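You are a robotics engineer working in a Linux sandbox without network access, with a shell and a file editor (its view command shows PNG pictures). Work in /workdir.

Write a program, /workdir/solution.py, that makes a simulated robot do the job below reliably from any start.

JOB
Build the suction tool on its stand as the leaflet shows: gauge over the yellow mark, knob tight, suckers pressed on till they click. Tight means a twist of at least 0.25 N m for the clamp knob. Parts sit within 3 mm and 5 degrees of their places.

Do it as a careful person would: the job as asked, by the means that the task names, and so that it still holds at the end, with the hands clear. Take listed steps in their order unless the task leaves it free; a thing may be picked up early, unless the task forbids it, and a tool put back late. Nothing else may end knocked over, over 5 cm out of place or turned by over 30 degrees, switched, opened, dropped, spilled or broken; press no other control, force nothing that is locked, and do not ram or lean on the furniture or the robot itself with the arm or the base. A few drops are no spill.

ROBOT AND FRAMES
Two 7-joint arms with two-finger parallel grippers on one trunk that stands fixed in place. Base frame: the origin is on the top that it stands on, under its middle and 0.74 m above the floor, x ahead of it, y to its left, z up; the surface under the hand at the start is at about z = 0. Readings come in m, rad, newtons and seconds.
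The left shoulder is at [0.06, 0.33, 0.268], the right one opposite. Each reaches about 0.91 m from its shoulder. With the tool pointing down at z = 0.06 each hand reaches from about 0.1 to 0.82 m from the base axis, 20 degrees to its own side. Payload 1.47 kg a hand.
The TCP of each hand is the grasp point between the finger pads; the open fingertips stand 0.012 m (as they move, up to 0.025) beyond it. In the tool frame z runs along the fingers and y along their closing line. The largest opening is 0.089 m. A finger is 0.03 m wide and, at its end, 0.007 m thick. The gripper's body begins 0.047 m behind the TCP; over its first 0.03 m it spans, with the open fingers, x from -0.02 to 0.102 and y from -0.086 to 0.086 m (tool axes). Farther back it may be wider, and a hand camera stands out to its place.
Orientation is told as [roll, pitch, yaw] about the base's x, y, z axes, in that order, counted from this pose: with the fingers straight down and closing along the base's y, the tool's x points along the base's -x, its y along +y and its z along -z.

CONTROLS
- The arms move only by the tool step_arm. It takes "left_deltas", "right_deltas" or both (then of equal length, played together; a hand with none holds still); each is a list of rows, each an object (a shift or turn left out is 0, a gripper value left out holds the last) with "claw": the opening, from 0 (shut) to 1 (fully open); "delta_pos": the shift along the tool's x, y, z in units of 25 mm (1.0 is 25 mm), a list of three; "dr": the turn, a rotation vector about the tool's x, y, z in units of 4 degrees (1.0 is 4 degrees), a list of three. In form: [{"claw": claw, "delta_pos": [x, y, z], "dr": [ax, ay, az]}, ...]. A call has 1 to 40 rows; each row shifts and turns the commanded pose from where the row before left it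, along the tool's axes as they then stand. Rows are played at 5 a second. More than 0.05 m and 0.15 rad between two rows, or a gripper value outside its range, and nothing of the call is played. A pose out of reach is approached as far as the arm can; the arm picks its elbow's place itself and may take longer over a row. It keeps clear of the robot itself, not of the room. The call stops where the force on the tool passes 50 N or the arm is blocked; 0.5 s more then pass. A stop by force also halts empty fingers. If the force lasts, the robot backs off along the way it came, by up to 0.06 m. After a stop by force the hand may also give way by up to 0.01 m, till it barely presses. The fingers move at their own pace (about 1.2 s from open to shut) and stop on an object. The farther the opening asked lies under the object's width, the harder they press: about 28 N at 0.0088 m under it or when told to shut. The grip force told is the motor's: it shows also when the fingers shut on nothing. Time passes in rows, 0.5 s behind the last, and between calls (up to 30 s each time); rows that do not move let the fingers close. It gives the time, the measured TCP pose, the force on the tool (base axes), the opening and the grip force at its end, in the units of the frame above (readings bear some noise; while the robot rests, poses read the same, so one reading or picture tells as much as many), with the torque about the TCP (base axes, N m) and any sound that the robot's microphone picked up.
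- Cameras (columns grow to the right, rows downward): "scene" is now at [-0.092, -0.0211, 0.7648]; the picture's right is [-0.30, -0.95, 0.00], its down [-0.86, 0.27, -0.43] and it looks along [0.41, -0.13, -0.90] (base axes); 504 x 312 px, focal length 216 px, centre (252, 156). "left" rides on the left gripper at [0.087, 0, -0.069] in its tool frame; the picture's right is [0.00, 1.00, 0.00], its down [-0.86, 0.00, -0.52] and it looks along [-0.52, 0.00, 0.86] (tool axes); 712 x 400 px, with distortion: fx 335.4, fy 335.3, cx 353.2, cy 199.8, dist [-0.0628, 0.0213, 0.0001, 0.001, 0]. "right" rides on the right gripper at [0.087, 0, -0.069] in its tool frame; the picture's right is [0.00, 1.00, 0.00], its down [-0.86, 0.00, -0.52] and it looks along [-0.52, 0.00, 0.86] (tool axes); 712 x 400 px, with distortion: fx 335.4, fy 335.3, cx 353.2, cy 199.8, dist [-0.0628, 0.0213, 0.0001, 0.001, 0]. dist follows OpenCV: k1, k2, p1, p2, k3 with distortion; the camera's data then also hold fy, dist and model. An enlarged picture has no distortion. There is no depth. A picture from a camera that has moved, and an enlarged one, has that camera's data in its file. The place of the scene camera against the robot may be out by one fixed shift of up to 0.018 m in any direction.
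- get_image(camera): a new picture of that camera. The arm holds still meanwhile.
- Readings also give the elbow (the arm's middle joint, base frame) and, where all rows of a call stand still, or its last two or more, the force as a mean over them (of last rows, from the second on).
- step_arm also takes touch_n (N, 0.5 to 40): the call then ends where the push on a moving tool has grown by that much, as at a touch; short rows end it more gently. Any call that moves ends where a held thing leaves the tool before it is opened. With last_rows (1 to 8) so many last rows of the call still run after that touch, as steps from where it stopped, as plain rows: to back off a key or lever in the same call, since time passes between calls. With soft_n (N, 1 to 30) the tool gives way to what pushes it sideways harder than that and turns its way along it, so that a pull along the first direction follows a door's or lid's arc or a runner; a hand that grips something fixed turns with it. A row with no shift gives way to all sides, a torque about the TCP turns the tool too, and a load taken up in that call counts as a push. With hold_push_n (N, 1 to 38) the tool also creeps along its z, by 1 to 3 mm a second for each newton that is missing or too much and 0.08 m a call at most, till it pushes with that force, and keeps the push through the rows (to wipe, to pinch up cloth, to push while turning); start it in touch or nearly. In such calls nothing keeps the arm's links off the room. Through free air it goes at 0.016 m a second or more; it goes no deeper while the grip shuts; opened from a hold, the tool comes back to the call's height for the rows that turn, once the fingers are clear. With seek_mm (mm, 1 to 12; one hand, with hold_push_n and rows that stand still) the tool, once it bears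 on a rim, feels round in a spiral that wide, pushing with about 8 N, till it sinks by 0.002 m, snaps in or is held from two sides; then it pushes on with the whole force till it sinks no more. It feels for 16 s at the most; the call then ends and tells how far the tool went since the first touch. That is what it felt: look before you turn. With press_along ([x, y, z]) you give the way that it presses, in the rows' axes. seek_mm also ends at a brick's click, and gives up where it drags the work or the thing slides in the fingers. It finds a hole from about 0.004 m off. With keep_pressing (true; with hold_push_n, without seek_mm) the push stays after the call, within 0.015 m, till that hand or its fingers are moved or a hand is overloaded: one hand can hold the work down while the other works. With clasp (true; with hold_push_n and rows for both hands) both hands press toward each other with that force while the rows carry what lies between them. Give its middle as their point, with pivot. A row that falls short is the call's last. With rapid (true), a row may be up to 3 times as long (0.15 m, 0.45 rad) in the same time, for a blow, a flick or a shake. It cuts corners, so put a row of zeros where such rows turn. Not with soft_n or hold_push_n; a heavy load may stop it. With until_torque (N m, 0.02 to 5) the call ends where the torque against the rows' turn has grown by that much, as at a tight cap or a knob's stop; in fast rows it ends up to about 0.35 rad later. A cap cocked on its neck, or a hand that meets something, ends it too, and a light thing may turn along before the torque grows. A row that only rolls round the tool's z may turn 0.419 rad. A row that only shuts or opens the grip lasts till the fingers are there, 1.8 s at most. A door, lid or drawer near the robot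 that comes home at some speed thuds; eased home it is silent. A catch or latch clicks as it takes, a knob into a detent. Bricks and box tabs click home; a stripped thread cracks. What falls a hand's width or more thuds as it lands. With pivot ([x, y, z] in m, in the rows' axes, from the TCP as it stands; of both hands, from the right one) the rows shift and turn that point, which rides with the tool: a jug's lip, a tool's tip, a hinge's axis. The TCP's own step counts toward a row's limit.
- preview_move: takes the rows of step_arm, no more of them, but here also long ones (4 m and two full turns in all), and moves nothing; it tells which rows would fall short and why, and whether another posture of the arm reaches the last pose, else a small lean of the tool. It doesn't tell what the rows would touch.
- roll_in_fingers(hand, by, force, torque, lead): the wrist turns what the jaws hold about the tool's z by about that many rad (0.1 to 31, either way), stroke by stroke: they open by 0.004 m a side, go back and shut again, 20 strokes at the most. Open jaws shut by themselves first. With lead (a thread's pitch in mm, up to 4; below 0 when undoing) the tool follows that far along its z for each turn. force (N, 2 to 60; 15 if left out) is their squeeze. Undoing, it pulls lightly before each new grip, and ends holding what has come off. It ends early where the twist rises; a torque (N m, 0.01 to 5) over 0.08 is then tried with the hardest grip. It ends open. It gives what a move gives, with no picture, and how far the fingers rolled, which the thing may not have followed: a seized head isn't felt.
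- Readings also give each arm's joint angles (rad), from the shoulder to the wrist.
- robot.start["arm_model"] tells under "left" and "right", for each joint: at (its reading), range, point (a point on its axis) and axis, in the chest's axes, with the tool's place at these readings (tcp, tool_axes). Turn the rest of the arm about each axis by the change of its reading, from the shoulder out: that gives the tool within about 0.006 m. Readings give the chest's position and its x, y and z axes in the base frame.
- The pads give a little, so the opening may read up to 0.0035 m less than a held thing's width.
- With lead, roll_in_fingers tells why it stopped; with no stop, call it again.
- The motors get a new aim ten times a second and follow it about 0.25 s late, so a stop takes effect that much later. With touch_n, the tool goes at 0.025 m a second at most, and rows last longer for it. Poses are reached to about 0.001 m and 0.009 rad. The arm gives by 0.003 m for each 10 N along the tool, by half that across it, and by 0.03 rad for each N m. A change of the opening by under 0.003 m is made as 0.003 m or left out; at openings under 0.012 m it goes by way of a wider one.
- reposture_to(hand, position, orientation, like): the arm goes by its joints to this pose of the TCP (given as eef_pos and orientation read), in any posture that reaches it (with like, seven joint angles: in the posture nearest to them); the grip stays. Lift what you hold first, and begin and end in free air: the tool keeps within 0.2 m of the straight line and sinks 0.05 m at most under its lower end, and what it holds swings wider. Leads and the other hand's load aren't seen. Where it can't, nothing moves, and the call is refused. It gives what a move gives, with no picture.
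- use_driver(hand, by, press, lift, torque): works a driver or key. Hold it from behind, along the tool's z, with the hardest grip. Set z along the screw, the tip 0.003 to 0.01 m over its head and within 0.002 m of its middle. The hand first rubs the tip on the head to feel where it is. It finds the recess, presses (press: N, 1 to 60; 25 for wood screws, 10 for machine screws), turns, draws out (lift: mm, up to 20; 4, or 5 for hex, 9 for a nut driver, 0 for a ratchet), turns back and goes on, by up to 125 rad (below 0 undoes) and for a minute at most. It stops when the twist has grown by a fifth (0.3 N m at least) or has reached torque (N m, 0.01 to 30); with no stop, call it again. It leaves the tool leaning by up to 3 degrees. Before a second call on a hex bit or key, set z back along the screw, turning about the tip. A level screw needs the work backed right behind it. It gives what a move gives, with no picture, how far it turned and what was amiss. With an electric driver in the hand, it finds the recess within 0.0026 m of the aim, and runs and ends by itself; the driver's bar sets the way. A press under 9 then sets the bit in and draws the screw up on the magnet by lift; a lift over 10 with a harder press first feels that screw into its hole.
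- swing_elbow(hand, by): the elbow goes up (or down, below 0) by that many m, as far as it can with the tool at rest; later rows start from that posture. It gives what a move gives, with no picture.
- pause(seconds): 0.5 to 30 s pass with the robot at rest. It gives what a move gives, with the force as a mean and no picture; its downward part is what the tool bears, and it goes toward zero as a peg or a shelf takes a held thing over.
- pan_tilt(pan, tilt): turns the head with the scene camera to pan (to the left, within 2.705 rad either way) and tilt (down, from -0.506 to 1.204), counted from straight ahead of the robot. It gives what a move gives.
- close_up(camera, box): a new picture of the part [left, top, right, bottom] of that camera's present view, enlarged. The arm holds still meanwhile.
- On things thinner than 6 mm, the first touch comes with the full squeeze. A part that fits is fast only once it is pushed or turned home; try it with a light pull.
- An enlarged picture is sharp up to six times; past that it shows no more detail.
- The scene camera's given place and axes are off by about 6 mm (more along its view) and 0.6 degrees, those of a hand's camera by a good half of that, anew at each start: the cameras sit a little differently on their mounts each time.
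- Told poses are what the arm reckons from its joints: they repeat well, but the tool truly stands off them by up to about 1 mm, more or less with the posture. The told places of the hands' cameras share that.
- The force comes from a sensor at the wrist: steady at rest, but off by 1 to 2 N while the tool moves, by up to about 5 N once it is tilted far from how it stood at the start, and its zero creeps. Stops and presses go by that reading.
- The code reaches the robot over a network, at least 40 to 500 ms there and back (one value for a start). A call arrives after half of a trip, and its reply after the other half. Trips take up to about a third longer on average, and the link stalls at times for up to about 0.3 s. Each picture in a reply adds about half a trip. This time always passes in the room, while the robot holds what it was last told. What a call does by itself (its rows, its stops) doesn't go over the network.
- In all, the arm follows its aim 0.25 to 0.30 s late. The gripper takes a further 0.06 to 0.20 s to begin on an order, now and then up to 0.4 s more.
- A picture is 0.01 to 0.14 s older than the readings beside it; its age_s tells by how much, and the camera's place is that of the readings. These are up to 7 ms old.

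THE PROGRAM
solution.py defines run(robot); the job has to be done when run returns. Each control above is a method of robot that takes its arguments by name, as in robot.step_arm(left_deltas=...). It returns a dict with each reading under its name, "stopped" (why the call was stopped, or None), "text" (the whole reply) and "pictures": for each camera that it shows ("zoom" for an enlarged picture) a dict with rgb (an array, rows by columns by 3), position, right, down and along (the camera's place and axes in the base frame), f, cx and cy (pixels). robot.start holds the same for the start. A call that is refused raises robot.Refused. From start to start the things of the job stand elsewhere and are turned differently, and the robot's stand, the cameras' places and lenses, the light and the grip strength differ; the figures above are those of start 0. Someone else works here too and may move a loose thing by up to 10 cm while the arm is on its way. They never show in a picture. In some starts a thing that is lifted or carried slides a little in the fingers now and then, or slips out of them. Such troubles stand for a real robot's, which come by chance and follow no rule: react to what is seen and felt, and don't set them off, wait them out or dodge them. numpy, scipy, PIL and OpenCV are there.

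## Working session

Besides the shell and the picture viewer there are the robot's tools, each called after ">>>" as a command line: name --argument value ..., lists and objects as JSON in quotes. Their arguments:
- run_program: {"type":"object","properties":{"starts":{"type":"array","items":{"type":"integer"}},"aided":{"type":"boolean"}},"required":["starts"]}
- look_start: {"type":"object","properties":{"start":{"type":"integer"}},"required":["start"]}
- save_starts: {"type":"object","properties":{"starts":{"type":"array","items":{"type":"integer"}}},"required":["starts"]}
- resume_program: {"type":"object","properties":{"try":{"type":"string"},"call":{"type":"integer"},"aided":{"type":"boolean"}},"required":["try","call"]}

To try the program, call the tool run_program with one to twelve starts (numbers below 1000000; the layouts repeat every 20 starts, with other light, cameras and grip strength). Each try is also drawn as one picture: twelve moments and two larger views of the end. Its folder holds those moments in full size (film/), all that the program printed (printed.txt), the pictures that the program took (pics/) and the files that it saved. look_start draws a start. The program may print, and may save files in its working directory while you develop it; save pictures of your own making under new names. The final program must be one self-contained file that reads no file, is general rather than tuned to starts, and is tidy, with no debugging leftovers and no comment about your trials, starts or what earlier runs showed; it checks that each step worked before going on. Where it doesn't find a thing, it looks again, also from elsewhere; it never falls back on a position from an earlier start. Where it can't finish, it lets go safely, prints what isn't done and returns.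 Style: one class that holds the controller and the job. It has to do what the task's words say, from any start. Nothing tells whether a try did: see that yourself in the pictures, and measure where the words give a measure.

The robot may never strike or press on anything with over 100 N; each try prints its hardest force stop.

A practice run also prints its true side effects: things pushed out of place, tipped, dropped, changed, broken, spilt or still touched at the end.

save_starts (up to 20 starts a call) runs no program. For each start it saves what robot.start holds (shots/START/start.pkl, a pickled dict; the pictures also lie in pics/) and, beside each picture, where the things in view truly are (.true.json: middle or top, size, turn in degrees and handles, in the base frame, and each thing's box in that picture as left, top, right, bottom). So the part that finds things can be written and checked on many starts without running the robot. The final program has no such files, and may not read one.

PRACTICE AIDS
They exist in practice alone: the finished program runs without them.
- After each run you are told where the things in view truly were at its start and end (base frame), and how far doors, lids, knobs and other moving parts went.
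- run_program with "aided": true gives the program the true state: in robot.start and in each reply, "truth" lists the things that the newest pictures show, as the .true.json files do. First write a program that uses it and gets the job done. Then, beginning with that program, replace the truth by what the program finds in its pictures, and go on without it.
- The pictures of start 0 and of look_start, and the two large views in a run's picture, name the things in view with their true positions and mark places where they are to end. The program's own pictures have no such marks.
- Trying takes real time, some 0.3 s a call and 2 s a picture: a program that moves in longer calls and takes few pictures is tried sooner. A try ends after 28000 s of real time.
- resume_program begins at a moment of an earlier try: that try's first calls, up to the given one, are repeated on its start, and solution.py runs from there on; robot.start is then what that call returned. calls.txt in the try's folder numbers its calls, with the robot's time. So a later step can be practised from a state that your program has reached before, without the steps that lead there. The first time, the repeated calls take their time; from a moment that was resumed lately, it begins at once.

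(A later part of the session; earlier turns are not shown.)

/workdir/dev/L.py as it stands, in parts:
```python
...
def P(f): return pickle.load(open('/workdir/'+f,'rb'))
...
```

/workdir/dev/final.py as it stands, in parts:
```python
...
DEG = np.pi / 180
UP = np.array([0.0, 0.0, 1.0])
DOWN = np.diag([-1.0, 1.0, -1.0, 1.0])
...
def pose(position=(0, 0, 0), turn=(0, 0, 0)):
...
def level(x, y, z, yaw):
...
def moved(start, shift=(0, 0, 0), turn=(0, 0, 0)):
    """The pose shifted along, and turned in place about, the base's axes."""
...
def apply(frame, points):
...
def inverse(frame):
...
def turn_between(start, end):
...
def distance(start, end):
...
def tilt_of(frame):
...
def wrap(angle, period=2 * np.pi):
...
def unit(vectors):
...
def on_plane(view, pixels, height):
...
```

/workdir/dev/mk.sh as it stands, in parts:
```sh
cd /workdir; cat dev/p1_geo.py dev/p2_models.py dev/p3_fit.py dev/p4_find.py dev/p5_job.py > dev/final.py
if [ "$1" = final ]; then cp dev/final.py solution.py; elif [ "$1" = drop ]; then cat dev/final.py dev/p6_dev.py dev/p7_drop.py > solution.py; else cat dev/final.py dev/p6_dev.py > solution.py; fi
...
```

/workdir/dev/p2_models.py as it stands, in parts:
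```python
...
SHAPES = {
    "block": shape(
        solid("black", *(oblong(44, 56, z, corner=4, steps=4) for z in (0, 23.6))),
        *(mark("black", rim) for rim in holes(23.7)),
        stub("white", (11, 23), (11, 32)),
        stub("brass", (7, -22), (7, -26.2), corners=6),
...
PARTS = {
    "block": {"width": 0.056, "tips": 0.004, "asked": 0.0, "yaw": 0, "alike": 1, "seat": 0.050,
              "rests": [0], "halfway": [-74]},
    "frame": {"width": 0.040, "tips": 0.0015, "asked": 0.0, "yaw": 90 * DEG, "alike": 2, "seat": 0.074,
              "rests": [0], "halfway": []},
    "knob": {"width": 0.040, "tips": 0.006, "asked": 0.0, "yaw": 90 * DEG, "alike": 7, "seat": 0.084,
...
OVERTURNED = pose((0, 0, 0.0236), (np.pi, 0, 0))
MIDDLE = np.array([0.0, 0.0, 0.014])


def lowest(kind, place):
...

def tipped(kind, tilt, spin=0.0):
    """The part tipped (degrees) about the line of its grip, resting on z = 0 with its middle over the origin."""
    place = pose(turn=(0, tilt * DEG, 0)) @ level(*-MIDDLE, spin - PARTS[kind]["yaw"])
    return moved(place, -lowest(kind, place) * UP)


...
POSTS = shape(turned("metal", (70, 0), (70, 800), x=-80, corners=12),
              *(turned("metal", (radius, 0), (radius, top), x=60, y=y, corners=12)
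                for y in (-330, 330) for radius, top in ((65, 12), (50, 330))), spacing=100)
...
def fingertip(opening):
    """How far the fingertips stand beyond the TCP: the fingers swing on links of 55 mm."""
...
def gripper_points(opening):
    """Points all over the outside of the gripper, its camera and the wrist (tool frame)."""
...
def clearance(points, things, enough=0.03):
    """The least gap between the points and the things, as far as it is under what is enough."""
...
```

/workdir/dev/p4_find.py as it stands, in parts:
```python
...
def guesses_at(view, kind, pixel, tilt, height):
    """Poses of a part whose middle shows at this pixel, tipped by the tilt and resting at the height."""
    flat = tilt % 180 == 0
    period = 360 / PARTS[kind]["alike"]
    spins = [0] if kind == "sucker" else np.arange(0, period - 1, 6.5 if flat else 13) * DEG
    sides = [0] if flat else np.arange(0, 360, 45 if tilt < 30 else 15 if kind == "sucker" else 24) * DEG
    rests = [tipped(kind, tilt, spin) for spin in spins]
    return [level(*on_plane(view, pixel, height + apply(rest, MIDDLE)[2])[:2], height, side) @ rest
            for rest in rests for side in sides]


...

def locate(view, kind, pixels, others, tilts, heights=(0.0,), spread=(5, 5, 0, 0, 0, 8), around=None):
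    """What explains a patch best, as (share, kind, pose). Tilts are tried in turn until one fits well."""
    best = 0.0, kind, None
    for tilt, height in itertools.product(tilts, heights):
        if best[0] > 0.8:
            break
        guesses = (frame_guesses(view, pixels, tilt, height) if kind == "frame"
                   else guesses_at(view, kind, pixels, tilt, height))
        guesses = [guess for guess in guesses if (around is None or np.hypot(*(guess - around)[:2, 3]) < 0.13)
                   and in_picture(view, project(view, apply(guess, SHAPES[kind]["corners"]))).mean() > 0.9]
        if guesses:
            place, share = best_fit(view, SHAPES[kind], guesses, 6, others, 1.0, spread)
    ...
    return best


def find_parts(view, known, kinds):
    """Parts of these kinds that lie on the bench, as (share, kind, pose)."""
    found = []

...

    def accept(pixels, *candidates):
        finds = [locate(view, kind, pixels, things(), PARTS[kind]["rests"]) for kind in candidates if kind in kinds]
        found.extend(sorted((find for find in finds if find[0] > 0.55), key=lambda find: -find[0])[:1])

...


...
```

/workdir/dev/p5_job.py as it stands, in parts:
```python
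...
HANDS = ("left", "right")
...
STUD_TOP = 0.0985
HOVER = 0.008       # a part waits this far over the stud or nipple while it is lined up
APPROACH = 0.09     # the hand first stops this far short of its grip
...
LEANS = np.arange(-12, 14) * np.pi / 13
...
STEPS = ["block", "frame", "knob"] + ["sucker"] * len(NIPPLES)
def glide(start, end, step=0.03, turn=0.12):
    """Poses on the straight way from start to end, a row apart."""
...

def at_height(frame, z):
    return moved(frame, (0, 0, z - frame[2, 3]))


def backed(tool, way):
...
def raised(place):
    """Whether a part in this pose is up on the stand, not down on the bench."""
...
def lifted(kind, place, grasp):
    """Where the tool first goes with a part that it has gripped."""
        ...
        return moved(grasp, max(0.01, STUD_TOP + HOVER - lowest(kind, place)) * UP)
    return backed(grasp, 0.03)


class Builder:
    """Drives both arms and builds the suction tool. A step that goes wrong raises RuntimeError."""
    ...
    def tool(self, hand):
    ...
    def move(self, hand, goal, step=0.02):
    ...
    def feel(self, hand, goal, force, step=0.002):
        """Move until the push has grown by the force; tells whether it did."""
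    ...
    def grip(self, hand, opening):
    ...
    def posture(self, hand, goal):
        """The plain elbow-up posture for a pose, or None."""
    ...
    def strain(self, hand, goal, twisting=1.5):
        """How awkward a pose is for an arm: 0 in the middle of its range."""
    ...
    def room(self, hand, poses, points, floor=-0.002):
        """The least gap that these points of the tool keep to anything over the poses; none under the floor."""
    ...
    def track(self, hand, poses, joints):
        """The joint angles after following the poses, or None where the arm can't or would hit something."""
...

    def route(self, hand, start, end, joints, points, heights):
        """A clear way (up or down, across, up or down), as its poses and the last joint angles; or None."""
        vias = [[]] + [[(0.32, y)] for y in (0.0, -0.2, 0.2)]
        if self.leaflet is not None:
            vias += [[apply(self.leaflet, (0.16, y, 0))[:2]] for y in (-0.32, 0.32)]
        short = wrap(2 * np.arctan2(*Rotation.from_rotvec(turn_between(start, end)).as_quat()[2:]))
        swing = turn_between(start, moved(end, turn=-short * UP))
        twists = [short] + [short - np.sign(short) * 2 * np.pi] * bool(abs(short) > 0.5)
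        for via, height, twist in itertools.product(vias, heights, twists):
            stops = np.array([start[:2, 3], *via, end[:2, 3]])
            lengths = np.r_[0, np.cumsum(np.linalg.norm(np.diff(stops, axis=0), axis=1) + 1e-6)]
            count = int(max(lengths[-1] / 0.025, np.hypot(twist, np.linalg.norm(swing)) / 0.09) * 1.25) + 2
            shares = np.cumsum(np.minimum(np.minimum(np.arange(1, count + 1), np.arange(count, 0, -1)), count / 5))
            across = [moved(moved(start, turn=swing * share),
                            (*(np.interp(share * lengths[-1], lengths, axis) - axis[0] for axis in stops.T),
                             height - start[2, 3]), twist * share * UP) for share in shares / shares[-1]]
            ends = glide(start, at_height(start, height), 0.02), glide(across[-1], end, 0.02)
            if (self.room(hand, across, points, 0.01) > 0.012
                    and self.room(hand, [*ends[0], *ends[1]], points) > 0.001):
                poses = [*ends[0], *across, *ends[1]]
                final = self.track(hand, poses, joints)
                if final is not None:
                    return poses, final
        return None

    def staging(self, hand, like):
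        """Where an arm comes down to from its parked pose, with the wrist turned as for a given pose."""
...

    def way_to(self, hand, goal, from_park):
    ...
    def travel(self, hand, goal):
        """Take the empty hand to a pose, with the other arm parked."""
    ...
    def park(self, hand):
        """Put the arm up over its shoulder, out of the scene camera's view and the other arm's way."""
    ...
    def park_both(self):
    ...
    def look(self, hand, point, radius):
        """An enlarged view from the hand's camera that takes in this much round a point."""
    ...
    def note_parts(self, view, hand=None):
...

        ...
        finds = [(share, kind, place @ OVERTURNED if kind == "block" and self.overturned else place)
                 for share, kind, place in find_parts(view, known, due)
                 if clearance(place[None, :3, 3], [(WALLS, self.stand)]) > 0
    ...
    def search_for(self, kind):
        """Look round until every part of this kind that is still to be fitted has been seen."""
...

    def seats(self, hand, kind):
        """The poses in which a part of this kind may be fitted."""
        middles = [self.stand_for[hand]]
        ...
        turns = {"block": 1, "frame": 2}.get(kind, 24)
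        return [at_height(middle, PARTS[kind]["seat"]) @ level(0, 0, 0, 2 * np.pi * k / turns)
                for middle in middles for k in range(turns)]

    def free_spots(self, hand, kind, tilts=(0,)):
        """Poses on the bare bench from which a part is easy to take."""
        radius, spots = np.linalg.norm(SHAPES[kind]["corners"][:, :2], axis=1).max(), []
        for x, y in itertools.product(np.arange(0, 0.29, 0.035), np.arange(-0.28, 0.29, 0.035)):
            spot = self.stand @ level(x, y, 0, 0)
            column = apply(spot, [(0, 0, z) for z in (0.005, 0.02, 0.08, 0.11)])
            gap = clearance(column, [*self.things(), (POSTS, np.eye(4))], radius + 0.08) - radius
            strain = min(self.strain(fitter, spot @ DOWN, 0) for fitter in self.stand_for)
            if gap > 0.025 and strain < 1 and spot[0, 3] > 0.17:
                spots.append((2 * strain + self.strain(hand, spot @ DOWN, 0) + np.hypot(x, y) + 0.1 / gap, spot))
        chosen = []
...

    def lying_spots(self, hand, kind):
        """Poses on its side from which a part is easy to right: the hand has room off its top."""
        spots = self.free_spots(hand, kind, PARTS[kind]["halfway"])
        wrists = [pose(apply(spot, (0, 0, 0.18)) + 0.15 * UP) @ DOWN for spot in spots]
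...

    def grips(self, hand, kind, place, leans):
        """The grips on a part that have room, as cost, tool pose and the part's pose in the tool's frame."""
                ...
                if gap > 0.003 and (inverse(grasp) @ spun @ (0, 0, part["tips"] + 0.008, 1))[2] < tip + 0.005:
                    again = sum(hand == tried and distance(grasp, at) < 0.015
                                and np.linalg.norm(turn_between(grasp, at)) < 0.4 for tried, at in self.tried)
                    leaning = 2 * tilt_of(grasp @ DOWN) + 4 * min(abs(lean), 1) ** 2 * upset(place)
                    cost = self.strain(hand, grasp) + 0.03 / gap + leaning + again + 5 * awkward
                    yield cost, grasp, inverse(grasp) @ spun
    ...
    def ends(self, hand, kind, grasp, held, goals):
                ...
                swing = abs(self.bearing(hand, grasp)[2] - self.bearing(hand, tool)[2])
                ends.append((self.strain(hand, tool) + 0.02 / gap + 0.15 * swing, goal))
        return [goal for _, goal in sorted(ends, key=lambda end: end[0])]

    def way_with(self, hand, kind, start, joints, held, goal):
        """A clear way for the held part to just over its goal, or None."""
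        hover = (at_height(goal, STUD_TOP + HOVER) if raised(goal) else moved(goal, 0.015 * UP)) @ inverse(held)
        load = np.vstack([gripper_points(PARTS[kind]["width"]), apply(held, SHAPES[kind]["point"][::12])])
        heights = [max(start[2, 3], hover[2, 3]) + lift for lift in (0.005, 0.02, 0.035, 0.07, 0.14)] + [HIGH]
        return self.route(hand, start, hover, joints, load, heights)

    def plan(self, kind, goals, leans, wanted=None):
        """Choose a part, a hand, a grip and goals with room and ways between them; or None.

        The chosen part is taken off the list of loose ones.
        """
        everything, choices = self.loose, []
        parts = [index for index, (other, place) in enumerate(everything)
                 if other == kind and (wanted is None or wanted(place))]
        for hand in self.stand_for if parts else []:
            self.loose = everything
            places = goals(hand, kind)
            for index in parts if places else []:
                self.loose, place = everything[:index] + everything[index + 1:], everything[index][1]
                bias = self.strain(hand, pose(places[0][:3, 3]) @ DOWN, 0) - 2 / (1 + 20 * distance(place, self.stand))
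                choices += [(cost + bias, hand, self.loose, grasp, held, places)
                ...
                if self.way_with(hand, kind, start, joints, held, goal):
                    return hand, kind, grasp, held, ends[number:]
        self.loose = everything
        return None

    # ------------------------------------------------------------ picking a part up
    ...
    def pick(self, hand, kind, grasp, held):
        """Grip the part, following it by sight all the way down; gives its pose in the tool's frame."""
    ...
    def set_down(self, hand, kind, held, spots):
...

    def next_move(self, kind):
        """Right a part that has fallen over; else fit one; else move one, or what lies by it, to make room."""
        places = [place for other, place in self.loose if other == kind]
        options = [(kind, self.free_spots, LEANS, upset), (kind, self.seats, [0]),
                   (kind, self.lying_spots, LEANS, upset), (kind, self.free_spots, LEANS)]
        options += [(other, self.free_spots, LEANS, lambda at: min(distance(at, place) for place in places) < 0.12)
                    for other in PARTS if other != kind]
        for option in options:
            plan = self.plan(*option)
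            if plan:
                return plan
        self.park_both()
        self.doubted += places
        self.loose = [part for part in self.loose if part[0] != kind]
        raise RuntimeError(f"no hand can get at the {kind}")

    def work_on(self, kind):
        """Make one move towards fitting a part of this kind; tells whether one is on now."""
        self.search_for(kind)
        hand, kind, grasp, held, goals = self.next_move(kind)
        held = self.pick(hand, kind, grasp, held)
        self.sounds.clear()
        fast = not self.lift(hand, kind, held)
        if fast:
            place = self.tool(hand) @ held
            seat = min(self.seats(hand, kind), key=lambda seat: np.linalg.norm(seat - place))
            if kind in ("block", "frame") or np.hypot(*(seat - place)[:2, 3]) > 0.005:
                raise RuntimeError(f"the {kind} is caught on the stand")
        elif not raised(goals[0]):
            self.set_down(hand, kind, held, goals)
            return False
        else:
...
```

View /workdir/dev/t.png

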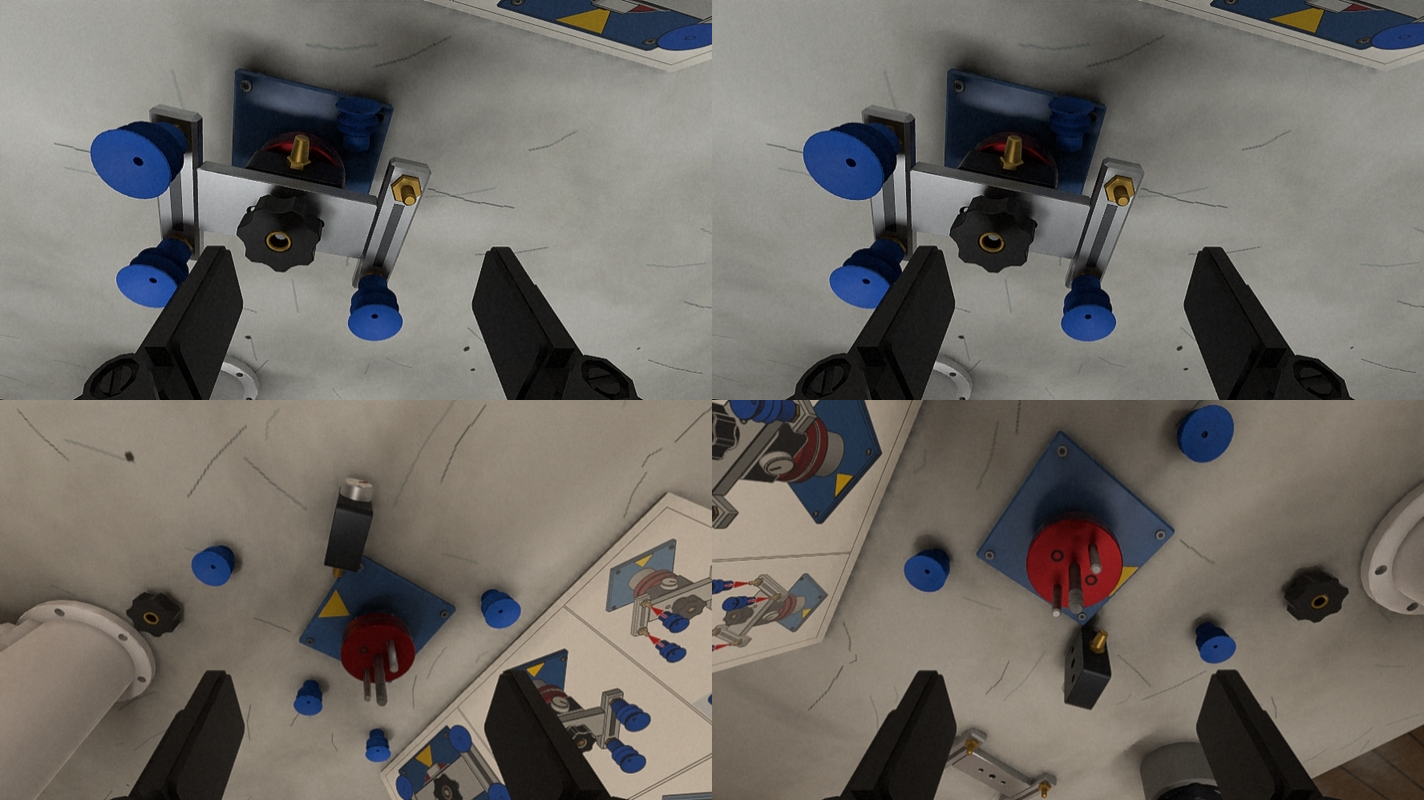

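```bash
cd /workdir && cp -r dev /tmp/dev_backup_c4 && python3 - <<'E'
import re
def sub(f,a,b,n=1):
    s=open(f).read(); assert s.count(a)>=1,(f,a); assert n!=1 or s.count(a)==1,(f,a,s.count(a)); open(f,'w').write(s.replace(a,b))
m='dev/p2_models.py'; f='dev/p4_find.py'; j='dev/p5_job.py'
sub(m,'"rests": [0], "halfway": [-74]}','"rests": [0, 90], "halfway": [-74]}')
sub(m,'MIDDLE = np.array([0.0, 0.0, 0.014])','MIDDLE = np.array([0.0, 0.0, 0.014])\nPLATE = 0.0077')
sub(f,'''    spins = [0] if kind == "sucker" else np.arange(0, period - 1, 6.5 if flat else 13) * DEG
    sides = [0] if flat else np.arange(0, 360, 45 if tilt < 30 else 15 if kind == "sucker" else 24) * DEG
''','''    spins = np.arange(0, period - 1, {"sucker": 360, "block": 6.5 if flat else 90}.get(kind, 6.5 if flat else 13)) * DEG
    sides = [0] if flat else np.arange(0, 360, 24 if kind == "knob" else 15) * DEG
''')
sub(f,'''def find_parts(view, known, kinds):
    """Parts of these kinds that lie on the bench, as (share, kind, pose)."""''','''def find_parts(view, known, kinds, stand):
    """Parts of these kinds that lie on the bench or the stand's plate, as (share, kind, pose)."""''')
sub(f,'''        finds = [locate(view, kind, pixels, things(), PARTS[kind]["rests"]) for kind in candidates if kind in kinds]
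''','''        on_plate = np.abs(apply(inverse(stand), on_plane(view, pixels, MIDDLE[2] + PLATE))[..., :2]).max(initial=0) < 0.055
        finds = [locate(view, kind, pixels, things(), PARTS[kind]["rests"], [PLATE * on_plate])
                 for kind in candidates if kind in kinds]
''')
sub(f,'def locate(view, kind, pixels, others, tilts, heights=(0.0,), spread','def locate(view, kind, pixels, others, tilts, heights, spread')
sub(j,'find_parts(view, known, due)','find_parts(view, known, due, self.stand)')

# route: prefer the first heights, detour round the stand
s=open(j).read()
a=s.index('    def route(self'); b=s.index('    def staging(self')
s=s[:a]+'''    def route(self, hand, start, end, joints, points, heights):
        """A clear way (up or down, across, up or down), as its poses and the last joint angles; or None.

        The heights come in the order in which they are preferred.
        """
        vias = [apply(self.stand @ level(0, 0, 0, angle * DEG), (0.18, 0, 0)) for angle in range(-90, 91, 45)]
        vias += [(0.32, y, 0) for y in (0.0, -0.2, 0.2)] + [apply(self.leaflet, (0.16, y, 0)) for y in (-0.32, 0.32)]
        lines = [np.array([start[:3, 3], *via, end[:3, 3]])[:, :2] for via in [[], *([via] for via in vias)]]
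        short = wrap(2 * np.arctan2(*Rotation.from_rotvec(turn_between(start, end)).as_quat()[2:]))
        twists = [short] + [short - np.sign(short) * 2 * np.pi] * bool(abs(short) > 0.5)
        climbs = [(glide(start, at_height(start, height), 0.02), glide(at_height(end, height), end, 0.02))
                  for height in heights]
        climbs = [(up, down) for up, down in climbs if self.room(hand, up + down, points) > 0.001
                  and self.room(hand, [up[-1], at_height(end, up[-1][2, 3])], points, 0.008) > 0.01]
        options = sorted(itertools.product(enumerate(climbs), lines),
                         key=lambda option: 0.1 * option[0][0] + lengths_along(option[1])[-1])
        for ((_, (up, down)), line), twist in itertools.product(options, twists):
            poses = sweep(up[-1], end, line, twist)
            if self.room(hand, poses, points, 0.008) > 0.01:
                final = self.track(hand, up + poses + down, joints)
                if final is not None:
                    return up + poses + down, final
        return None

'''+s[b:]
s=s.replace('''def at_height(frame, z):''','''def lengths_along(line):
    return np.r_[0, np.cumsum(np.linalg.norm(np.diff(line, axis=0), axis=1) + 1e-6)]


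def sweep(start, end, line, twist):
    """Poses along a line at the start's height, easing in and out, that twist and lean into the end's turn."""
    swing, lengths = turn_between(start, moved(end, turn=-twist * UP)), lengths_along(line)
    count = int(max(lengths[-1] / 0.025, np.hypot(twist, np.linalg.norm(swing)) / 0.09) * 1.25) + 2
    shares = np.cumsum(np.minimum(np.minimum(np.arange(1, count + 1), np.arange(count, 0, -1)), count / 5))
    return [moved(moved(start, turn=swing * share),
                  (*(np.interp(share * lengths[-1], lengths, axis) - axis[0] for axis in line.T), 0),
                  twist * share * UP) for share in shares / shares[-1]]


def at_height(frame, z):''')
s=s.replace('''    return backed(grasp, 0.03)

''','''    return backed(grasp, 0.013 / -grasp[2, 2] ** 3)

''')
s=s.replace("backed(grasp, 0.013 / -grasp[2, 2] ** 3)","backed(grasp, 0.014 if tilt_of(grasp @ DOWN) < 10 * DEG else 0.03)")
a=s.index('    def way_with(self'); b=s.index('    def plan(self')
s=s[:a]+'''    def way_with(self, hand, kind, start, joints, held, goal):
        """A clear way for the held part to just over its goal, or None. It is kept as low as things allow."""
        hover = (at_height(goal, STUD_TOP + HOVER) if raised(goal) else moved(goal, 0.013 * UP)) @ inverse(held)
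        load = np.vstack([gripper_points(PARTS[kind]["width"]), apply(held, SHAPES[kind]["point"][::12])])
        away, near, low = (start - self.stand)[:3, 3] * (1, 1, 0), 0.1 + radius_of(kind), None
        if raised(goal) and np.linalg.norm(away) > near + 0.02:
            foot = moved(hover, self.stand[:3, 3] + near * unit(away) + start[2, 3] * UP - hover[:3, 3])
            low = self.route(hand, start, foot, joints, load, start[2, 3] + np.array([0, 0.027]))
        for before, joints in [low] * bool(low) + [([start], joints)]:
            heights = max(before[-1][2, 3], hover[2, 3]) + np.array([0.001, 0.015, 0.03, 0.06, 0.12, 0.2])
            way = self.route(hand, before[-1], hover, joints, load, heights)
            if way:
                return before + way[0], way[1]
        return None

'''+s[b:]
open(j,'w').write(s)
sub(m,'def tipped(kind','''def radius_of(kind):
    return np.linalg.norm(SHAPES[kind]["corners"][:, :2], axis=1).max()


def tipped(kind''')

# goals depend on where the part lies
sub(j,'''    def seats(self, hand, kind):
        """The poses in which a part of this kind may be fitted."""''','''    def seats(self, hand, kind, place):
        """The poses in which a part of this kind may be fitted, the most alike to its present one first."""''')
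sub(j,'''        return [at_height(middle, PARTS[kind]["seat"]) @ level(0, 0, 0, 2 * np.pi * k / turns)
                for middle in middles for k in range(turns)]
''','''        return sorted((at_height(middle, PARTS[kind]["seat"]) @ level(0, 0, 0, 2 * np.pi * k / turns)
                       for middle in middles for k in range(turns)), key=lambda seat: np.linalg.norm(seat - place))

    def open_space(self, point, enough):
        """How far it is from a spot on the bench to anything that stands by it or hangs over it."""
        column = [(*point[:2], z) for z in (0.005, 0.02, 0.08, 0.11)]
        return clearance(column, [*self.things(), (POSTS, np.eye(4))], enough)
''')
sub(j,'''    def free_spots(self, hand, kind, tilts=(0,)):
        """Poses on the bare bench from which a part is easy to take."""
        radius, spots = np.linalg.norm(SHAPES[kind]["corners"][:, :2], axis=1).max(), []
''','''    def free_spots(self, hand, kind, place, tilts=(0,)):
        """Poses on the bare bench, not far from its present one, from which a part is easy to take."""
        spots = []
''')
sub(j,'''            column = apply(spot, [(0, 0, z) for z in (0.005, 0.02, 0.08, 0.11)])
            gap = clearance(column, [*self.things(), (POSTS, np.eye(4))], radius + 0.08) - radius
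''','''            gap = self.open_space(spot[:3, 3], radius_of(kind) + 0.08) - radius_of(kind)
''')
sub(j,'''                spots.append((2 * strain + self.strain(hand, spot @ DOWN, 0) + np.hypot(x, y) + 0.1 / gap, spot))''',
'''                way = np.hypot(x, y) + 3 * distance(spot, place)
                spots.append((2 * strain + self.strain(hand, spot @ DOWN, 0) + way + 0.1 / gap, spot))''')
sub(j,'def lying_spots(self, hand, kind):','def lying_spots(self, hand, kind, place):')
sub(j,'self.free_spots(hand, kind, PARTS[kind]["halfway"])','self.free_spots(hand, kind, place, PARTS[kind]["halfway"])')
sub(j,'ends.append((self.strain(hand, tool) + 0.02 / gap + 0.15 * swing, goal))','ends.append((self.strain(hand, tool) + 0.02 / gap + 0.15 * swing + 3 * distance(grasp, tool), goal))')
sub(j,'''        for hand in self.stand_for if parts else []:
            self.loose = everything
            places = goals(hand, kind)
            for index in parts if places else []:
                self.loose, place = everything[:index] + everything[index + 1:], everything[index][1]
                bias''','''        for hand, index in itertools.product(self.stand_for, parts):
            self.loose, place = everything[:index] + everything[index + 1:], everything[index][1]
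            places = goals(hand, kind, place)
            if places:
                bias''')
sub(j,'''                    return hand, kind, grasp, held, ends[number:]
        self.loose = everything
        return None
''','''                    return hand, grasp, held, ends[number:]
        self.loose = everything
        return None

    # ------------------------------------------------------------ pushing a part that can't be gripped

    def slides(self, kind, place):
        """The ways in which a part may be pushed, as cost, fingertip's start, direction and length."""
        body, things = apply(place, SHAPES[kind]["point"][::6]), [*self.things(), (POSTS, np.eye(4))]
        middle, foot = (body.min(axis=0) + body.max(axis=0)) / 2, max(0.0, body[:, 2].min())
        for heading in np.arange(0, 360, 15) * DEG:
            way = np.array([np.cos(heading), np.sin(heading), 0])
            gaps = [clearance(body + 0.004 * UP + 0.01 * k * way, things) for k in range(9)]
            behind = middle * (1, 1, 0) + (((body - middle) @ way).min() - 0.014) * way
            topples = kind == "block" and abs(place[2, 1]) > 0.7 and abs(way @ place[:3, 2]) > 0.96
            for k in (4, 6, 8):
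                if min(gaps[:k + 1]) > min(gaps[0], 0.002) - 0.002:
                    space = max(0.005, self.open_space(middle + 0.01 * k * way, 0.09))
                    for height in [foot + 0.04] if topples else {foot + 0.004, max(foot, PLATE) + 0.004}:
                        yield 0.2 / space + 30 * height - 10 * topples, behind + height * UP, way, 0.01 * k

    def strokes(self, hand, kind, place):
        """Strokes of the shut fingertips along these ways, as cost and the tool's first and last pose."""
        tips = [(x, 0, fingertip(0.0)) for x in (-0.015, 0.015)]
        for (cost, start, way, length), side, lean in itertools.product(
                self.slides(kind, place), np.arange(0, 360, 30) * DEG, np.array([0, 20, 35, 50, 60]) * DEG):
            first = level(0, 0, 0, np.arctan2(way[1], way[0]) + side) @ DOWN @ pose(turn=(0, lean, 0))
            ends = apply(first, tips)
            first = moved(first, start - (*ends.mean(axis=0)[:2], ends[:, 2].min()) - 0.008 * abs(np.cos(side)) * way)
            last = moved(first, length * way)
            yield cost + self.strain(hand, last) + lean + 2 * abs(np.sin(side)) + self.repeats(hand, first), first, last

    def plan_push(self, kind):
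        """Choose a hand and a stroke that bring a part into the open or topple it flat; or None."""
        everything, choices, points = self.loose, [], gripper_points(0.0)
        for hand, (index, (other, place)) in itertools.product(self.stand_for, enumerate(everything)):
            self.loose = everything[:index] + everything[index + 1:]
            choices += [(cost, hand, self.loose, place, first, last)
                        for cost, first, last in (self.strokes(hand, kind, place) if other == kind else [])]
        for _, hand, self.loose, place, first, last in sorted(choices, key=lambda choice: choice[0]):
            coming, going = (glide(backed(end, APPROACH), end) for end in (first, last))
            if (all(self.room(hand, poses, points, 0.002) > 0.003 for poses in ([first], glide(first, last, 0.01), coming + going))
                    and clearance(np.vstack([apply(at, points) for at in coming]), [(SHAPES[kind], place)]) > 0.003):
                way = self.posture(hand, first) is not None and self.way_to(hand, backed(first, APPROACH), True)
                if way and self.track(hand, coming + glide(first, last), way[1]) is not None:
                    return hand, first, last
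        self.loose = everything
        return None

    def push(self, hand, first, last):
        self.tried.append((hand, first))
        self.park(hand)
        self.travel(hand, backed(first, APPROACH))
        self.grip(hand, 0.0)
        if not self.feel(hand, first, 6, 0.004):
            self.feel(hand, last, 10, 0.004)
        self.move(hand, backed(self.tool(hand), APPROACH), 0.01)
        self.grip(hand, 0.0887)
''')
sub(j,'''                    again = sum(hand == tried and distance(grasp, at) < 0.015
                                and np.linalg.norm(turn_between(grasp, at)) < 0.4 for tried, at in self.tried)
''','')
sub(j,'0.03 / gap + leaning + again + 5 * awkward','0.03 / gap + leaning + self.repeats(hand, grasp) + 5 * awkward')
sub(j,'''    def grips(self, hand''','''    def repeats(self, hand, tool):
        return sum(hand == tried and distance(tool, at) < 0.015 and np.linalg.norm(turn_between(tool, at)) < 0.4
                   for tried, at in self.tried)

    def grips(self, hand''')
s=open(j).read()
a=s.index('    def next_move(self'); b=s.index('        held = self.pick(hand, kind, grasp, held)')
s=s[:a]+'''    def next_move(self, kind):
        """Plan to right a part that has fallen over; else to fit one; else to move one to where there is room."""
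        return (self.plan(kind, self.free_spots, LEANS, upset) or self.plan(kind, self.seats, [0])
                or self.plan(kind, self.lying_spots, LEANS, upset) or self.plan(kind, self.free_spots, LEANS))

    def make_room(self, kind):
        """With no grip to be had: push a part if a second look bore its pose out, else have that look."""
        places = [place for other, place in self.loose if other == kind]
        confirmed = any(distance(place, at) < 0.04 for place in places for at in self.doubted)
        stroke = confirmed and self.plan_push(kind)
        self.doubted += places
        self.loose = [part for part in self.loose if part[0] != kind]
        if stroke:
            self.push(*stroke)
        else:
            self.park_both()
            raise RuntimeError(f"no hand can get at the {kind} as it seems to lie")

    def work_on(self, kind):
        """Make one move towards fitting a part of this kind; tells whether one is on now."""
        self.search_for(kind)
        plan = self.next_move(kind)
        if plan is None:
            self.make_room(kind)
            return False
        hand, grasp, held, goals = plan
'''+s[b:]
s=s.replace("seat = min(self.seats(hand, kind), key=lambda seat: np.linalg.norm(seat - place))","seat = self.seats(hand, kind, place)[0]")
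s=s.replace('''                    self.set_down(hand, kind, held,
                                  self.ends(hand, kind, self.tool(hand), held, self.free_spots(hand, kind)))''','''                    spots = self.free_spots(hand, kind, self.tool(hand) @ held)
                    self.set_down(hand, kind, held, self.ends(hand, kind, self.tool(hand), held, spots))''')
open(j,'w').write(s)
E
cat > dev/tplan.py <<'E'
exec(open('/workdir/dev/L.py').read()); exec(open('/workdir/dev/p5_job.py').read())
import sys
lay=P('dev/layouts.pkl')
def setup(i):
    r=types.SimpleNamespace(start=P(f'shots/{i}/start.pkl')); b=Builder(r); L=lay[i]; sh=pose((*-L['shift'],0))
    b.stand=sh@L['S']; b.leaflet=sh@L['L']; b.loose=[(k,sh@p) for k,p in L['parts']]; b.stand_for={h:b.stand for h in HANDS}; b.parked=set(HANDS)
    return b
def play(b,n=12):
    out=[]
    for _ in range(n):
        if len(b.fitted)==7: break
        kind=STEPS[len(b.fitted)]
        pl=b.next_move(kind)
        if pl is None:
            p=[p for k,p in b.loose if k==kind]; t=time.time(); st=b.plan_push(kind)
            if st is None: out.append(f'FAIL {time.time()-t:.0f}s'); break
            h,f,l=st; out.append(f'PUSH {h[0]} lean{np.degrees(tilt_of(f@DOWN)):.0f} {((l-f)[:2,3]*1000).round()} z{f[2,3]*1000:.0f} {time.time()-t:.0f}s')
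            q=moved(p[0],(l-f)[:3,3]*.85); b.loose.append((kind,moved(q,-lowest(kind,q)*UP))); continue
        h,g,held,goal=pl; goal=goal[0]
        s=lifted(kind,g@held,g); w=b.way_with(h,kind,s,b.posture(h,s),held,goal)
        if w:
            pts=np.array([g[:3,3]]+[p[:3,3] for p in w[0]]); z=np.array([0]+[lowest(kind,p@held) for p in w[0]]); ls=lengths_along(pts)
            prof=f'L{ls[-1]*100:.0f} low{ls[np.argmax(z>.045)]*100:.0f} z{z.max()*100:.0f}'
        else: prof='?'
        if raised(goal): out.append(f'{kind[0]}{h[0]} {prof}'); b.fitted.append((kind,goal))
        else: out.append(f'MOVE {h[0]} lean{np.degrees(tilt_of(g@DOWN)):.0f}>{np.degrees(tilt_of(goal@inverse(held)@DOWN)):.0f} {prof}'); b.loose.append((kind,goal))
    return out
if __name__=='__main__' and 'tplan' in sys.argv[0]:
  for i in [int(a) for a in sys.argv[1:]] or range(20):
    t=time.time(); print(i,'|'.join(play(setup(i))),round(time.time()-t),flush=True)
E
(python3 dev/tplan.py 0 1 2 3 4 5 6 7 8 9 > /tmp/a.txt 2>&1 & python3 dev/tplan.py 10 11 12 13 14 15 16 17 18 19 > /tmp/b.txt 2>&1; wait); cat /tmp/a.txt /tmp/b.txt
```

```text
0 bl L25 low5 z12|fr L42 low5 z11|kl L28 low5 z12|sl L23 low5 z12|sr L19 low5 z12|MOVE r lean28>28 L14 low0 z3|sl L32 low13 z12|MOVE r lean28>28 L18 low0 z3|sr L51 low5 z14 31
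1 br L27 low5 z12|fr L45 low19 z12|kr L28 low5 z12|sl L22 low5 z12|sr L22 low5 z12|sr L32 low5 z12|sl L38 low11 z14 9
2 bl L43 low20 z12|fr L40 low5 z12|kr L38 low17 z12|sr L19 low5 z12|sl L25 low5 z14|sr L20 low5 z12|MOVE r lean42>42 L13 low0 z2|sr L39 low5 z11 10
3 MOVE r lean28>28 L22 low0 z3|br L32 low11 z11|fr L38 low11 z12|kr L26 low5 z12|sr L29 low5 z12|sr L36 low5 z12|sr L69 low5 z11|MOVE r lean42>42 L17 low0 z2|sr L47 low5 z11 16
4 br L33 low10 z12|fl L31 low5 z12|kr L25 low5 z12|sr L27 low5 z12|sl L28 low9 z12|sr L40 low5 z12|sr L51 low5 z14 10
5 bl L39 low16 z12|fl L32 low5 z12|MOVE r lean28>28 L24 low0 z3|kr L43 low23 z12|sr L26 low5 z12|sl L33 low5 z12|sr L25 low5 z11|MOVE l lean14>14 L49 low5 z15|sr L40 low5 z14 20
6 MOVE l lean28>28 L21 low0 z3|bl L43 low20 z12|fl L46 low5 z12|kl L24 low5 z12|sl L29 low16 z12|sl L39 low5 z12|sl L31 low5 z14|MOVE r lean28>28 L6 low0 z3|sr L29 low13 z11 18
7 br L42 low5 z12|fr L48 low21 z12|kr L28 low5 z12|sr L33 low5 z11|sr L21 low5 z12|sl L28 low15 z11|MOVE r lean42>42 L13 low0 z2|sr L26 low5 z11 12
8 br L40 low17 z12|fl L46 low5 z12|kr L30 low5 z12|sr L35 low24 z11|sl L35 low14 z12|sr L20 low5 z12|MOVE r lean28>28 L18 low0 z3|sr L34 low5 z11 10
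9 bl L28 low5 z12|fr L47 low20 z12|kl L33 low13 z12|sr L21 low9 z11|sr L42 low5 z12|sr L52 low5 z14|MOVE r lean42>42 L11 low0 z2|sr L41 low5 z12 9
10 br L26 low5 z12|fr L36 low10 z12|kr L28 low5 z12|sr L27 low5 z12|sr L46 low5 z11|sr L52 low5 z14|MOVE r lean42>42 L12 low0 z2|sr L41 low5 z12 13
11 MOVE l lean55>55 ?|bl L39 low16 z12|fr L28 low5 z12|kr L26 low5 z12|sr L32 low5 z12|sr L21 low5 z12|sr L58 low5 z14|sr L46 low5 z14 20
12 bl L29 low5 z12|fr L45 low19 z12|kr L33 low5 z12|sr L29 low5 z12|sr L37 low5 z12|sr L56 low5 z12|MOVE r lean42>42 L16 low0 z2|sr L44 low5 z14 19
13 bl L27 low5 z12|fr L40 low5 z12|kr L49 low5 z12|sr L33 low5 z12|sr L24 low13 z11|sr L20 low5 z12|MOVE r lean42>42 L13 low0 z2|sr L23 low5 z11 19
14 bl L38 low16 z12|fl L35 low8 z12|kr L30 low5 z12|sr L30 low18 z11|sr L29 low5 z12|sr L42 low5 z11|sr L30 low5 z11 8
15 br L29 low5 z12|fr L46 low19 z12|MOVE r lean28>28 L27 low0 z4|kr L29 low5 z12|sl L27 low8 z12|sr L26 low16 z11|sr L18 low5 z12|sl L19 low5 z12 16
16 bl L32 low9 z12|fl L34 low5 z12|kr L31 low5 z12|sr L30 low5 z12|sr L19 low5 z12|sl L17 low5 z11|MOVE r lean28>28 L16 low0 z3|sr L47 low5 z11 13
17 br L26 low5 z12|fl L34 low7 z12|MOVE l lean28>28 L14 low0 z3|kr L31 low5 z12|sr L24 low5 z11|sr L28 low5 z12|sr L37 low5 z11|sr L55 low5 z12 9
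18 MOVE r lean28>28 L15 low0 z3|br L33 low10 z12|fr L46 low19 z12|kr L26 low5 z12|sr L27 low5 z12|sr L35 low5 z12|sr L64 low5 z11|sr L33 low5 z11 12
19 br L32 low9 z12|fr L30 low5 z12|kr L51 low5 z12|sr L30 low5 z12|sr L36 low24 z11|sr L61 low5 z11|sl L33 low8 z14 6
```

```bash
cd /workdir && python3 - <<'E'
j='dev/p5_job.py'
s=open(j).read()
a=s.index('    def way_with(self'); b=s.index('    def plan(self')
s=s[:a]+'''    def way_with(self, hand, kind, start, joints, held, goal):
        """A clear way for the held part to just over its goal, or None. It stays low until it is near the stand."""
        hover = (at_height(goal, STUD_TOP + HOVER) if raised(goal) else moved(goal, 0.013 * UP)) @ inverse(held)
        load = np.vstack([gripper_points(PARTS[kind]["width"]), apply(held, SHAPES[kind]["point"][::12])])
        under = at_height(hover, start[2, 3])
        feet = [moved(under, (x, y, 0)) for x, y in itertools.product(np.arange(-0.21, 0.22, 0.03), repeat=2)]
        feet = sorted(feet, key=lambda foot: distance(start, foot) + 3 * distance(foot, under))
        feet = (foot for foot in feet if raised(goal) and distance(foot, under) < distance(start, under) - 0.03
                and self.room(hand, glide(foot, at_height(foot, hover[2, 3])), load) > 0.02)
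        lows = (self.route(hand, start, foot, joints, load, start[2, 3] + np.array([0, 0.027]))
                for foot in itertools.islice(feet, 3))
        for before, joints in itertools.chain(filter(None, lows), [([start], joints)]):
            heights = max(before[-1][2, 3], hover[2, 3]) + np.array([0.001, 0.015, 0.03, 0.06, 0.12, 0.2])
            way = self.route(hand, before[-1], hover, joints, load, heights)
            if way:
                return before + way[0], way[1]
        return None

'''+s[b:]
open(j,'w').write(s)
E
(python3 dev/tplan.py 0 1 2 3 4 5 6 7 8 9 > /tmp/a.txt 2>&1 & python3 dev/tplan.py 10 11 12 13 14 15 16 17 18 19 > /tmp/b.txt 2>&1; wait); cat /tmp/a.txt /tmp/b.txt
```

```text
0 bl L25 low5 z12|fr L46 low22 z12|kl L28 low5 z12|sl L23 low5 z12|sr L19 low5 z12|MOVE r lean28>28 L14 low0 z3|sl L33 low21 z11|MOVE r lean28>28 L18 low0 z3|sr L51 low5 z14 94
1 br L33 low15 z12|fr L51 low29 z12|kr L28 low5 z12|sl L22 low5 z12|sr L22 low5 z12|sr L40 low27 z11|sl L71 low57 z11 12
2 bl L59 low42 z12|fr L54 low21 z11|kr L38 low15 z12|sr L19 low5 z12|sl L25 low5 z14|sr L20 low5 z12|MOVE r lean42>42 L13 low0 z2|sr L49 low34 z11 16
3 MOVE r lean28>28 L22 low0 z3|br L39 low21 z12|fr L44 low22 z12|kr L26 low5 z12|sr L36 low16 z12|sr L68 low55 z11|sr L69 low5 z11|MOVE r lean42>42 L17 low0 z2|sr L47 low5 z11 98
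4 br L38 low20 z12|fl L37 low15 z12|kr L25 low5 z12|sr L27 low10 z12|sl L27 low9 z12|sr L46 low30 z12|sr L51 low5 z14 41
5 bl L45 low27 z12|fl L41 low18 z12|MOVE r lean28>28 L24 low0 z3|kr L47 low29 z12|sr L27 low9 z12|sl L35 low17 z12|sr L25 low5 z11|MOVE l lean14>14 L49 low5 z15|sr L40 low5 z14 75
6 MOVE l lean28>28 L21 low0 z3|bl L44 low24 z12|fl L67 low45 z12|kl L24 low5 z12|sl L30 low18 z11|sl L42 low30 z11|sl L31 low5 z14|MOVE r lean28>28 L6 low0 z3|sr L28 low16 z11 24
7 br L53 low38 z11|fr L53 low29 z12|kr L56 low37 z12|sr L31 low19 z11|sr L21 low5 z12|sl L43 low30 z11|MOVE r lean42>42 L13 low0 z2|sr L33 low21 z11 20
8 br L40 low22 z12|fl L60 low36 z12|kr L49 low28 z12|sr L29 low17 z11|sl L38 low25 z11|sr L20 low5 z12|MOVE r lean28>28 L18 low0 z3|sr L37 low24 z11 15
9 bl L31 low16 z11|fr L52 low31 z12|kl L33 low14 z12|sr L21 low8 z11|sr L51 low36 z12|sr L77 low51 z11|MOVE r lean42>42 L11 low0 z2|sr L41 low5 z12 41
10 br L26 low5 z12|fr L42 low21 z12|kr L37 low20 z12|sr L34 low18 z12|sr L40 low21 z12|sr L82 low56 z11|MOVE r lean42>42 L12 low0 z2|sr L41 low5 z12 76
11 MOVE l lean55>55 ?|bl L40 low22 z12|fr L28 low5 z12|kr L26 low5 z12|sr L32 low17 z12|sr L21 low5 z12|sr L72 low53 z11|sr L46 low5 z14 49
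12 bl L35 low17 z12|fr L51 low30 z12|kr L54 low37 z12|sr L33 low21 z11|sr L38 low18 z12|sr L61 low48 z11|MOVE r lean42>42 L16 low0 z2|sr L44 low5 z14 69
13 bl L31 low16 z11|fr L63 low44 z11|kr L64 low47 z12|sr L42 low29 z11|sr L22 low5 z12|sr L20 low5 z12|MOVE r lean42>42 L13 low0 z2|sr L24 low10 z11 25
14 bl L38 low20 z12|fl L40 low19 z12|kr L50 low33 z12|sr L29 low17 z11|sr L30 low16 z12|sr L49 low34 z11|sr L30 low5 z11 7
15 br L31 low13 z12|fr L51 low29 z12|MOVE r lean28>28 L27 low0 z4|kr L42 low24 z12|sl L34 low22 z11|sr L29 low14 z12|sr L18 low5 z12|sl L19 low5 z12 18
16 bl L34 low20 z11|fl L40 low19 z12|kr L44 low24 z12|sr L34 low12 z12|sr L19 low5 z12|sl L17 low5 z11|MOVE r lean28>28 L16 low0 z3|sr L47 low5 z11 26
17 br L26 low5 z12|fl L41 low19 z12|MOVE l lean28>28 L14 low0 z3|kr L49 low31 z12|sr L26 low10 z11|sr L29 low12 z12|sr L47 low32 z12|sr L55 low5 z12 76
18 MOVE r lean28>28 L15 low0 z3|br L38 low20 z12|fr L51 low30 z12|kr L26 low5 z12|sr L30 low12 z12|sr L36 low21 z12|sr L64 low5 z11|sr L42 low27 z11 53
19 br L32 low14 z12|fr L36 low15 z12|kr L57 low33 z12|sr L30 low15 z12|sr L36 low23 z11|sr L59 low45 z11|sl L83 low67 z12 24
```

```bash
cd /workdir && python3 - <<'E'
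def sub(f,a,b,n=1):
    s=open(f).read(); assert s.count(a)>=1,(f,a); assert n!=1 or s.count(a)==1,(f,a,s.count(a)); open(f,'w').write(s.replace(a,b))
j='dev/p5_job.py'
sub(j,'def route(self, hand, start, end, joints, points, heights):','def route(self, hand, start, end, joints, points, heights, detours=True):')
sub(j,"for via in [[], *([via] for via in vias)]]","for via in [[], *([via] for via in vias if detours)]]")
sub(j,'''        feet = sorted(feet, key=lambda foot: distance(start, foot) + 3 * distance(foot, under))
        feet = (foot for foot in feet if raised(goal) and distance(foot, under) < distance(start, under) - 0.03
                and self.room(hand, glide(foot, at_height(foot, hover[2, 3])), load) > 0.02)
        lows = (self.route(hand, start, foot, joints, load, start[2, 3] + np.array([0, 0.027]))
                for foot in itertools.islice(feet, 3))
''','''        feet = (foot for foot in sorted(feet, key=lambda foot: distance(start, foot) + 2 * distance(foot, under))
                if raised(goal) and distance(start, foot) + 2 * distance(foot, under) < 2 * distance(start, under) - 0.01
                and self.room(hand, glide(foot, at_height(foot, hover[2, 3])), load) > 0.015)
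        lows = (self.route(hand, start, foot, joints, load, start[2, 3] + np.array([0, 0.027]), detours=False)
                for foot in itertools.islice(feet, 6))
''')
E
(python3 dev/tplan.py 0 1 2 3 4 5 6 7 8 9 > /tmp/a.txt 2>&1 & python3 dev/tplan.py 10 11 12 13 14 15 16 17 18 19 > /tmp/b.txt 2>&1; wait); cat /tmp/a.txt /tmp/b.txt
```

```text
0 bl L31 low13 z12|fr L50 low29 z12|kl L37 low20 z12|sl L30 low14 z12|sr L19 low5 z12|MOVE r lean28>28 L14 low0 z3|sl L29 low14 z11|MOVE r lean28>28 L18 low0 z3|sr L62 low28 z14 25
1 br L33 low15 z12|fr L51 low29 z12|kr L34 low13 z12|sl L22 low7 z12|sr L28 low12 z12|sr L39 low23 z12|sl L38 low11 z14 8
2 bl L38 low14 z12|fr L40 low8 z12|kr L44 low23 z12|sr L19 low5 z12|sl L24 low8 z11|sr L20 low5 z12|MOVE r lean42>42 L13 low0 z2|sr L39 low5 z11 14
3 MOVE r lean28>28 L22 low0 z3|br L39 low21 z12|fr L44 low22 z12|kr L26 low5 z12|sr L30 low10 z12|sr L36 low5 z12|sr L69 low5 z11|MOVE r lean42>42 L17 low0 z2|sr L47 low5 z11 28
4 br L38 low20 z12|fl L37 low15 z12|kr L25 low5 z12|sr L32 low17 z12|sl L33 low17 z12|sr L46 low30 z12|sr L51 low5 z14 11
5 bl L45 low27 z12|fl L41 low18 z12|MOVE r lean28>28 L24 low0 z3|kr L44 low26 z12|sr L31 low16 z12|sl L38 low23 z12|sr L25 low5 z11|MOVE l lean14>14 L49 low5 z15|sr L40 low5 z14 25
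6 MOVE l lean28>28 L21 low0 z3|bl L48 low31 z12|fl L56 low29 z12|kl L24 low5 z12|sl L27 low15 z11|sl L44 low30 z12|sl L31 low5 z14|MOVE r lean28>28 L6 low0 z3|sr L28 low16 z11 19
7 br L50 low32 z12|fr L54 low33 z12|kr L28 low5 z12|sr L33 low21 z11|sr L21 low5 z12|sl L28 low13 z11|MOVE r lean42>42 L13 low0 z2|sr L37 low25 z11 12
8 br L43 low29 z11|fl L46 low5 z12|kr L37 low16 z12|sr L34 low23 z11|sl L34 low22 z11|sr L20 low5 z12|MOVE r lean28>28 L18 low0 z3|sr L32 low16 z11 17
9 bl L31 low16 z11|fr L52 low31 z12|kl L39 low22 z12|sr L21 low8 z11|sr L49 low34 z12|sr L52 low17 z14|MOVE r lean42>42 L11 low0 z2|sr L41 low5 z12 10
10 br L26 low7 z12|fr L42 low21 z12|kr L37 low20 z12|sr L33 low17 z12|sr L46 low29 z12|sr L53 low18 z14|MOVE r lean42>42 L12 low0 z2|sr L41 low5 z12 15
11 MOVE l lean55>55 ?|bl L40 low22 z12|fr L34 low12 z12|kr L26 low5 z12|sr L32 low17 z12|sr L21 low5 z12|sr L59 low25 z14|sr L46 low5 z14 18
12 bl L35 low17 z12|fr L51 low30 z12|kr L38 low17 z12|sr L36 low21 z12|sr L37 low20 z12|sr L56 low5 z12|MOVE r lean42>42 L16 low0 z2|sr L44 low9 z14 20
13 bl L31 low14 z11|fr L47 low19 z12|kr L57 low41 z11|sr L39 low24 z12|sr L22 low5 z12|sr L20 low5 z12|MOVE r lean42>42 L13 low0 z2|sr L31 low18 z11 22
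14 bl L36 low17 z12|fl L40 low19 z12|kr L36 low15 z12|sr L29 low17 z11|sr L34 low19 z12|sr L49 low34 z11|sr L30 low5 z11 6
15 br L32 low18 z11|fr L57 low30 z11|MOVE r lean28>28 L27 low0 z4|kr L29 low5 z12|sl L32 low17 z12|sr L29 low14 z12|sr L18 low5 z12|sl L19 low5 z12 14
16 bl L34 low20 z11|fl L40 low19 z12|kr L37 low15 z12|sr L38 low20 z12|sr L19 low5 z12|sl L17 low5 z11|MOVE r lean28>28 L16 low0 z3|sr L47 low5 z11 18
17 br L26 low5 z12|fl L41 low19 z12|MOVE l lean28>28 L14 low0 z3|kr L32 low8 z12|sr L30 low17 z11|sr L34 low19 z12|sr L47 low32 z12|sr L61 low25 z12 11
18 MOVE r lean28>28 L15 low0 z3|br L38 low20 z12|fr L51 low30 z12|kr L26 low5 z12|sr L33 low18 z12|sr L35 low20 z12|sr L58 low22 z14|sr L38 low17 z12 13
19 br L32 low14 z12|fr L36 low15 z12|kr L56 low35 z12|sr L30 low15 z12|sr L36 low23 z11|sr L61 low5 z11|sl L33 low5 z14 17
```

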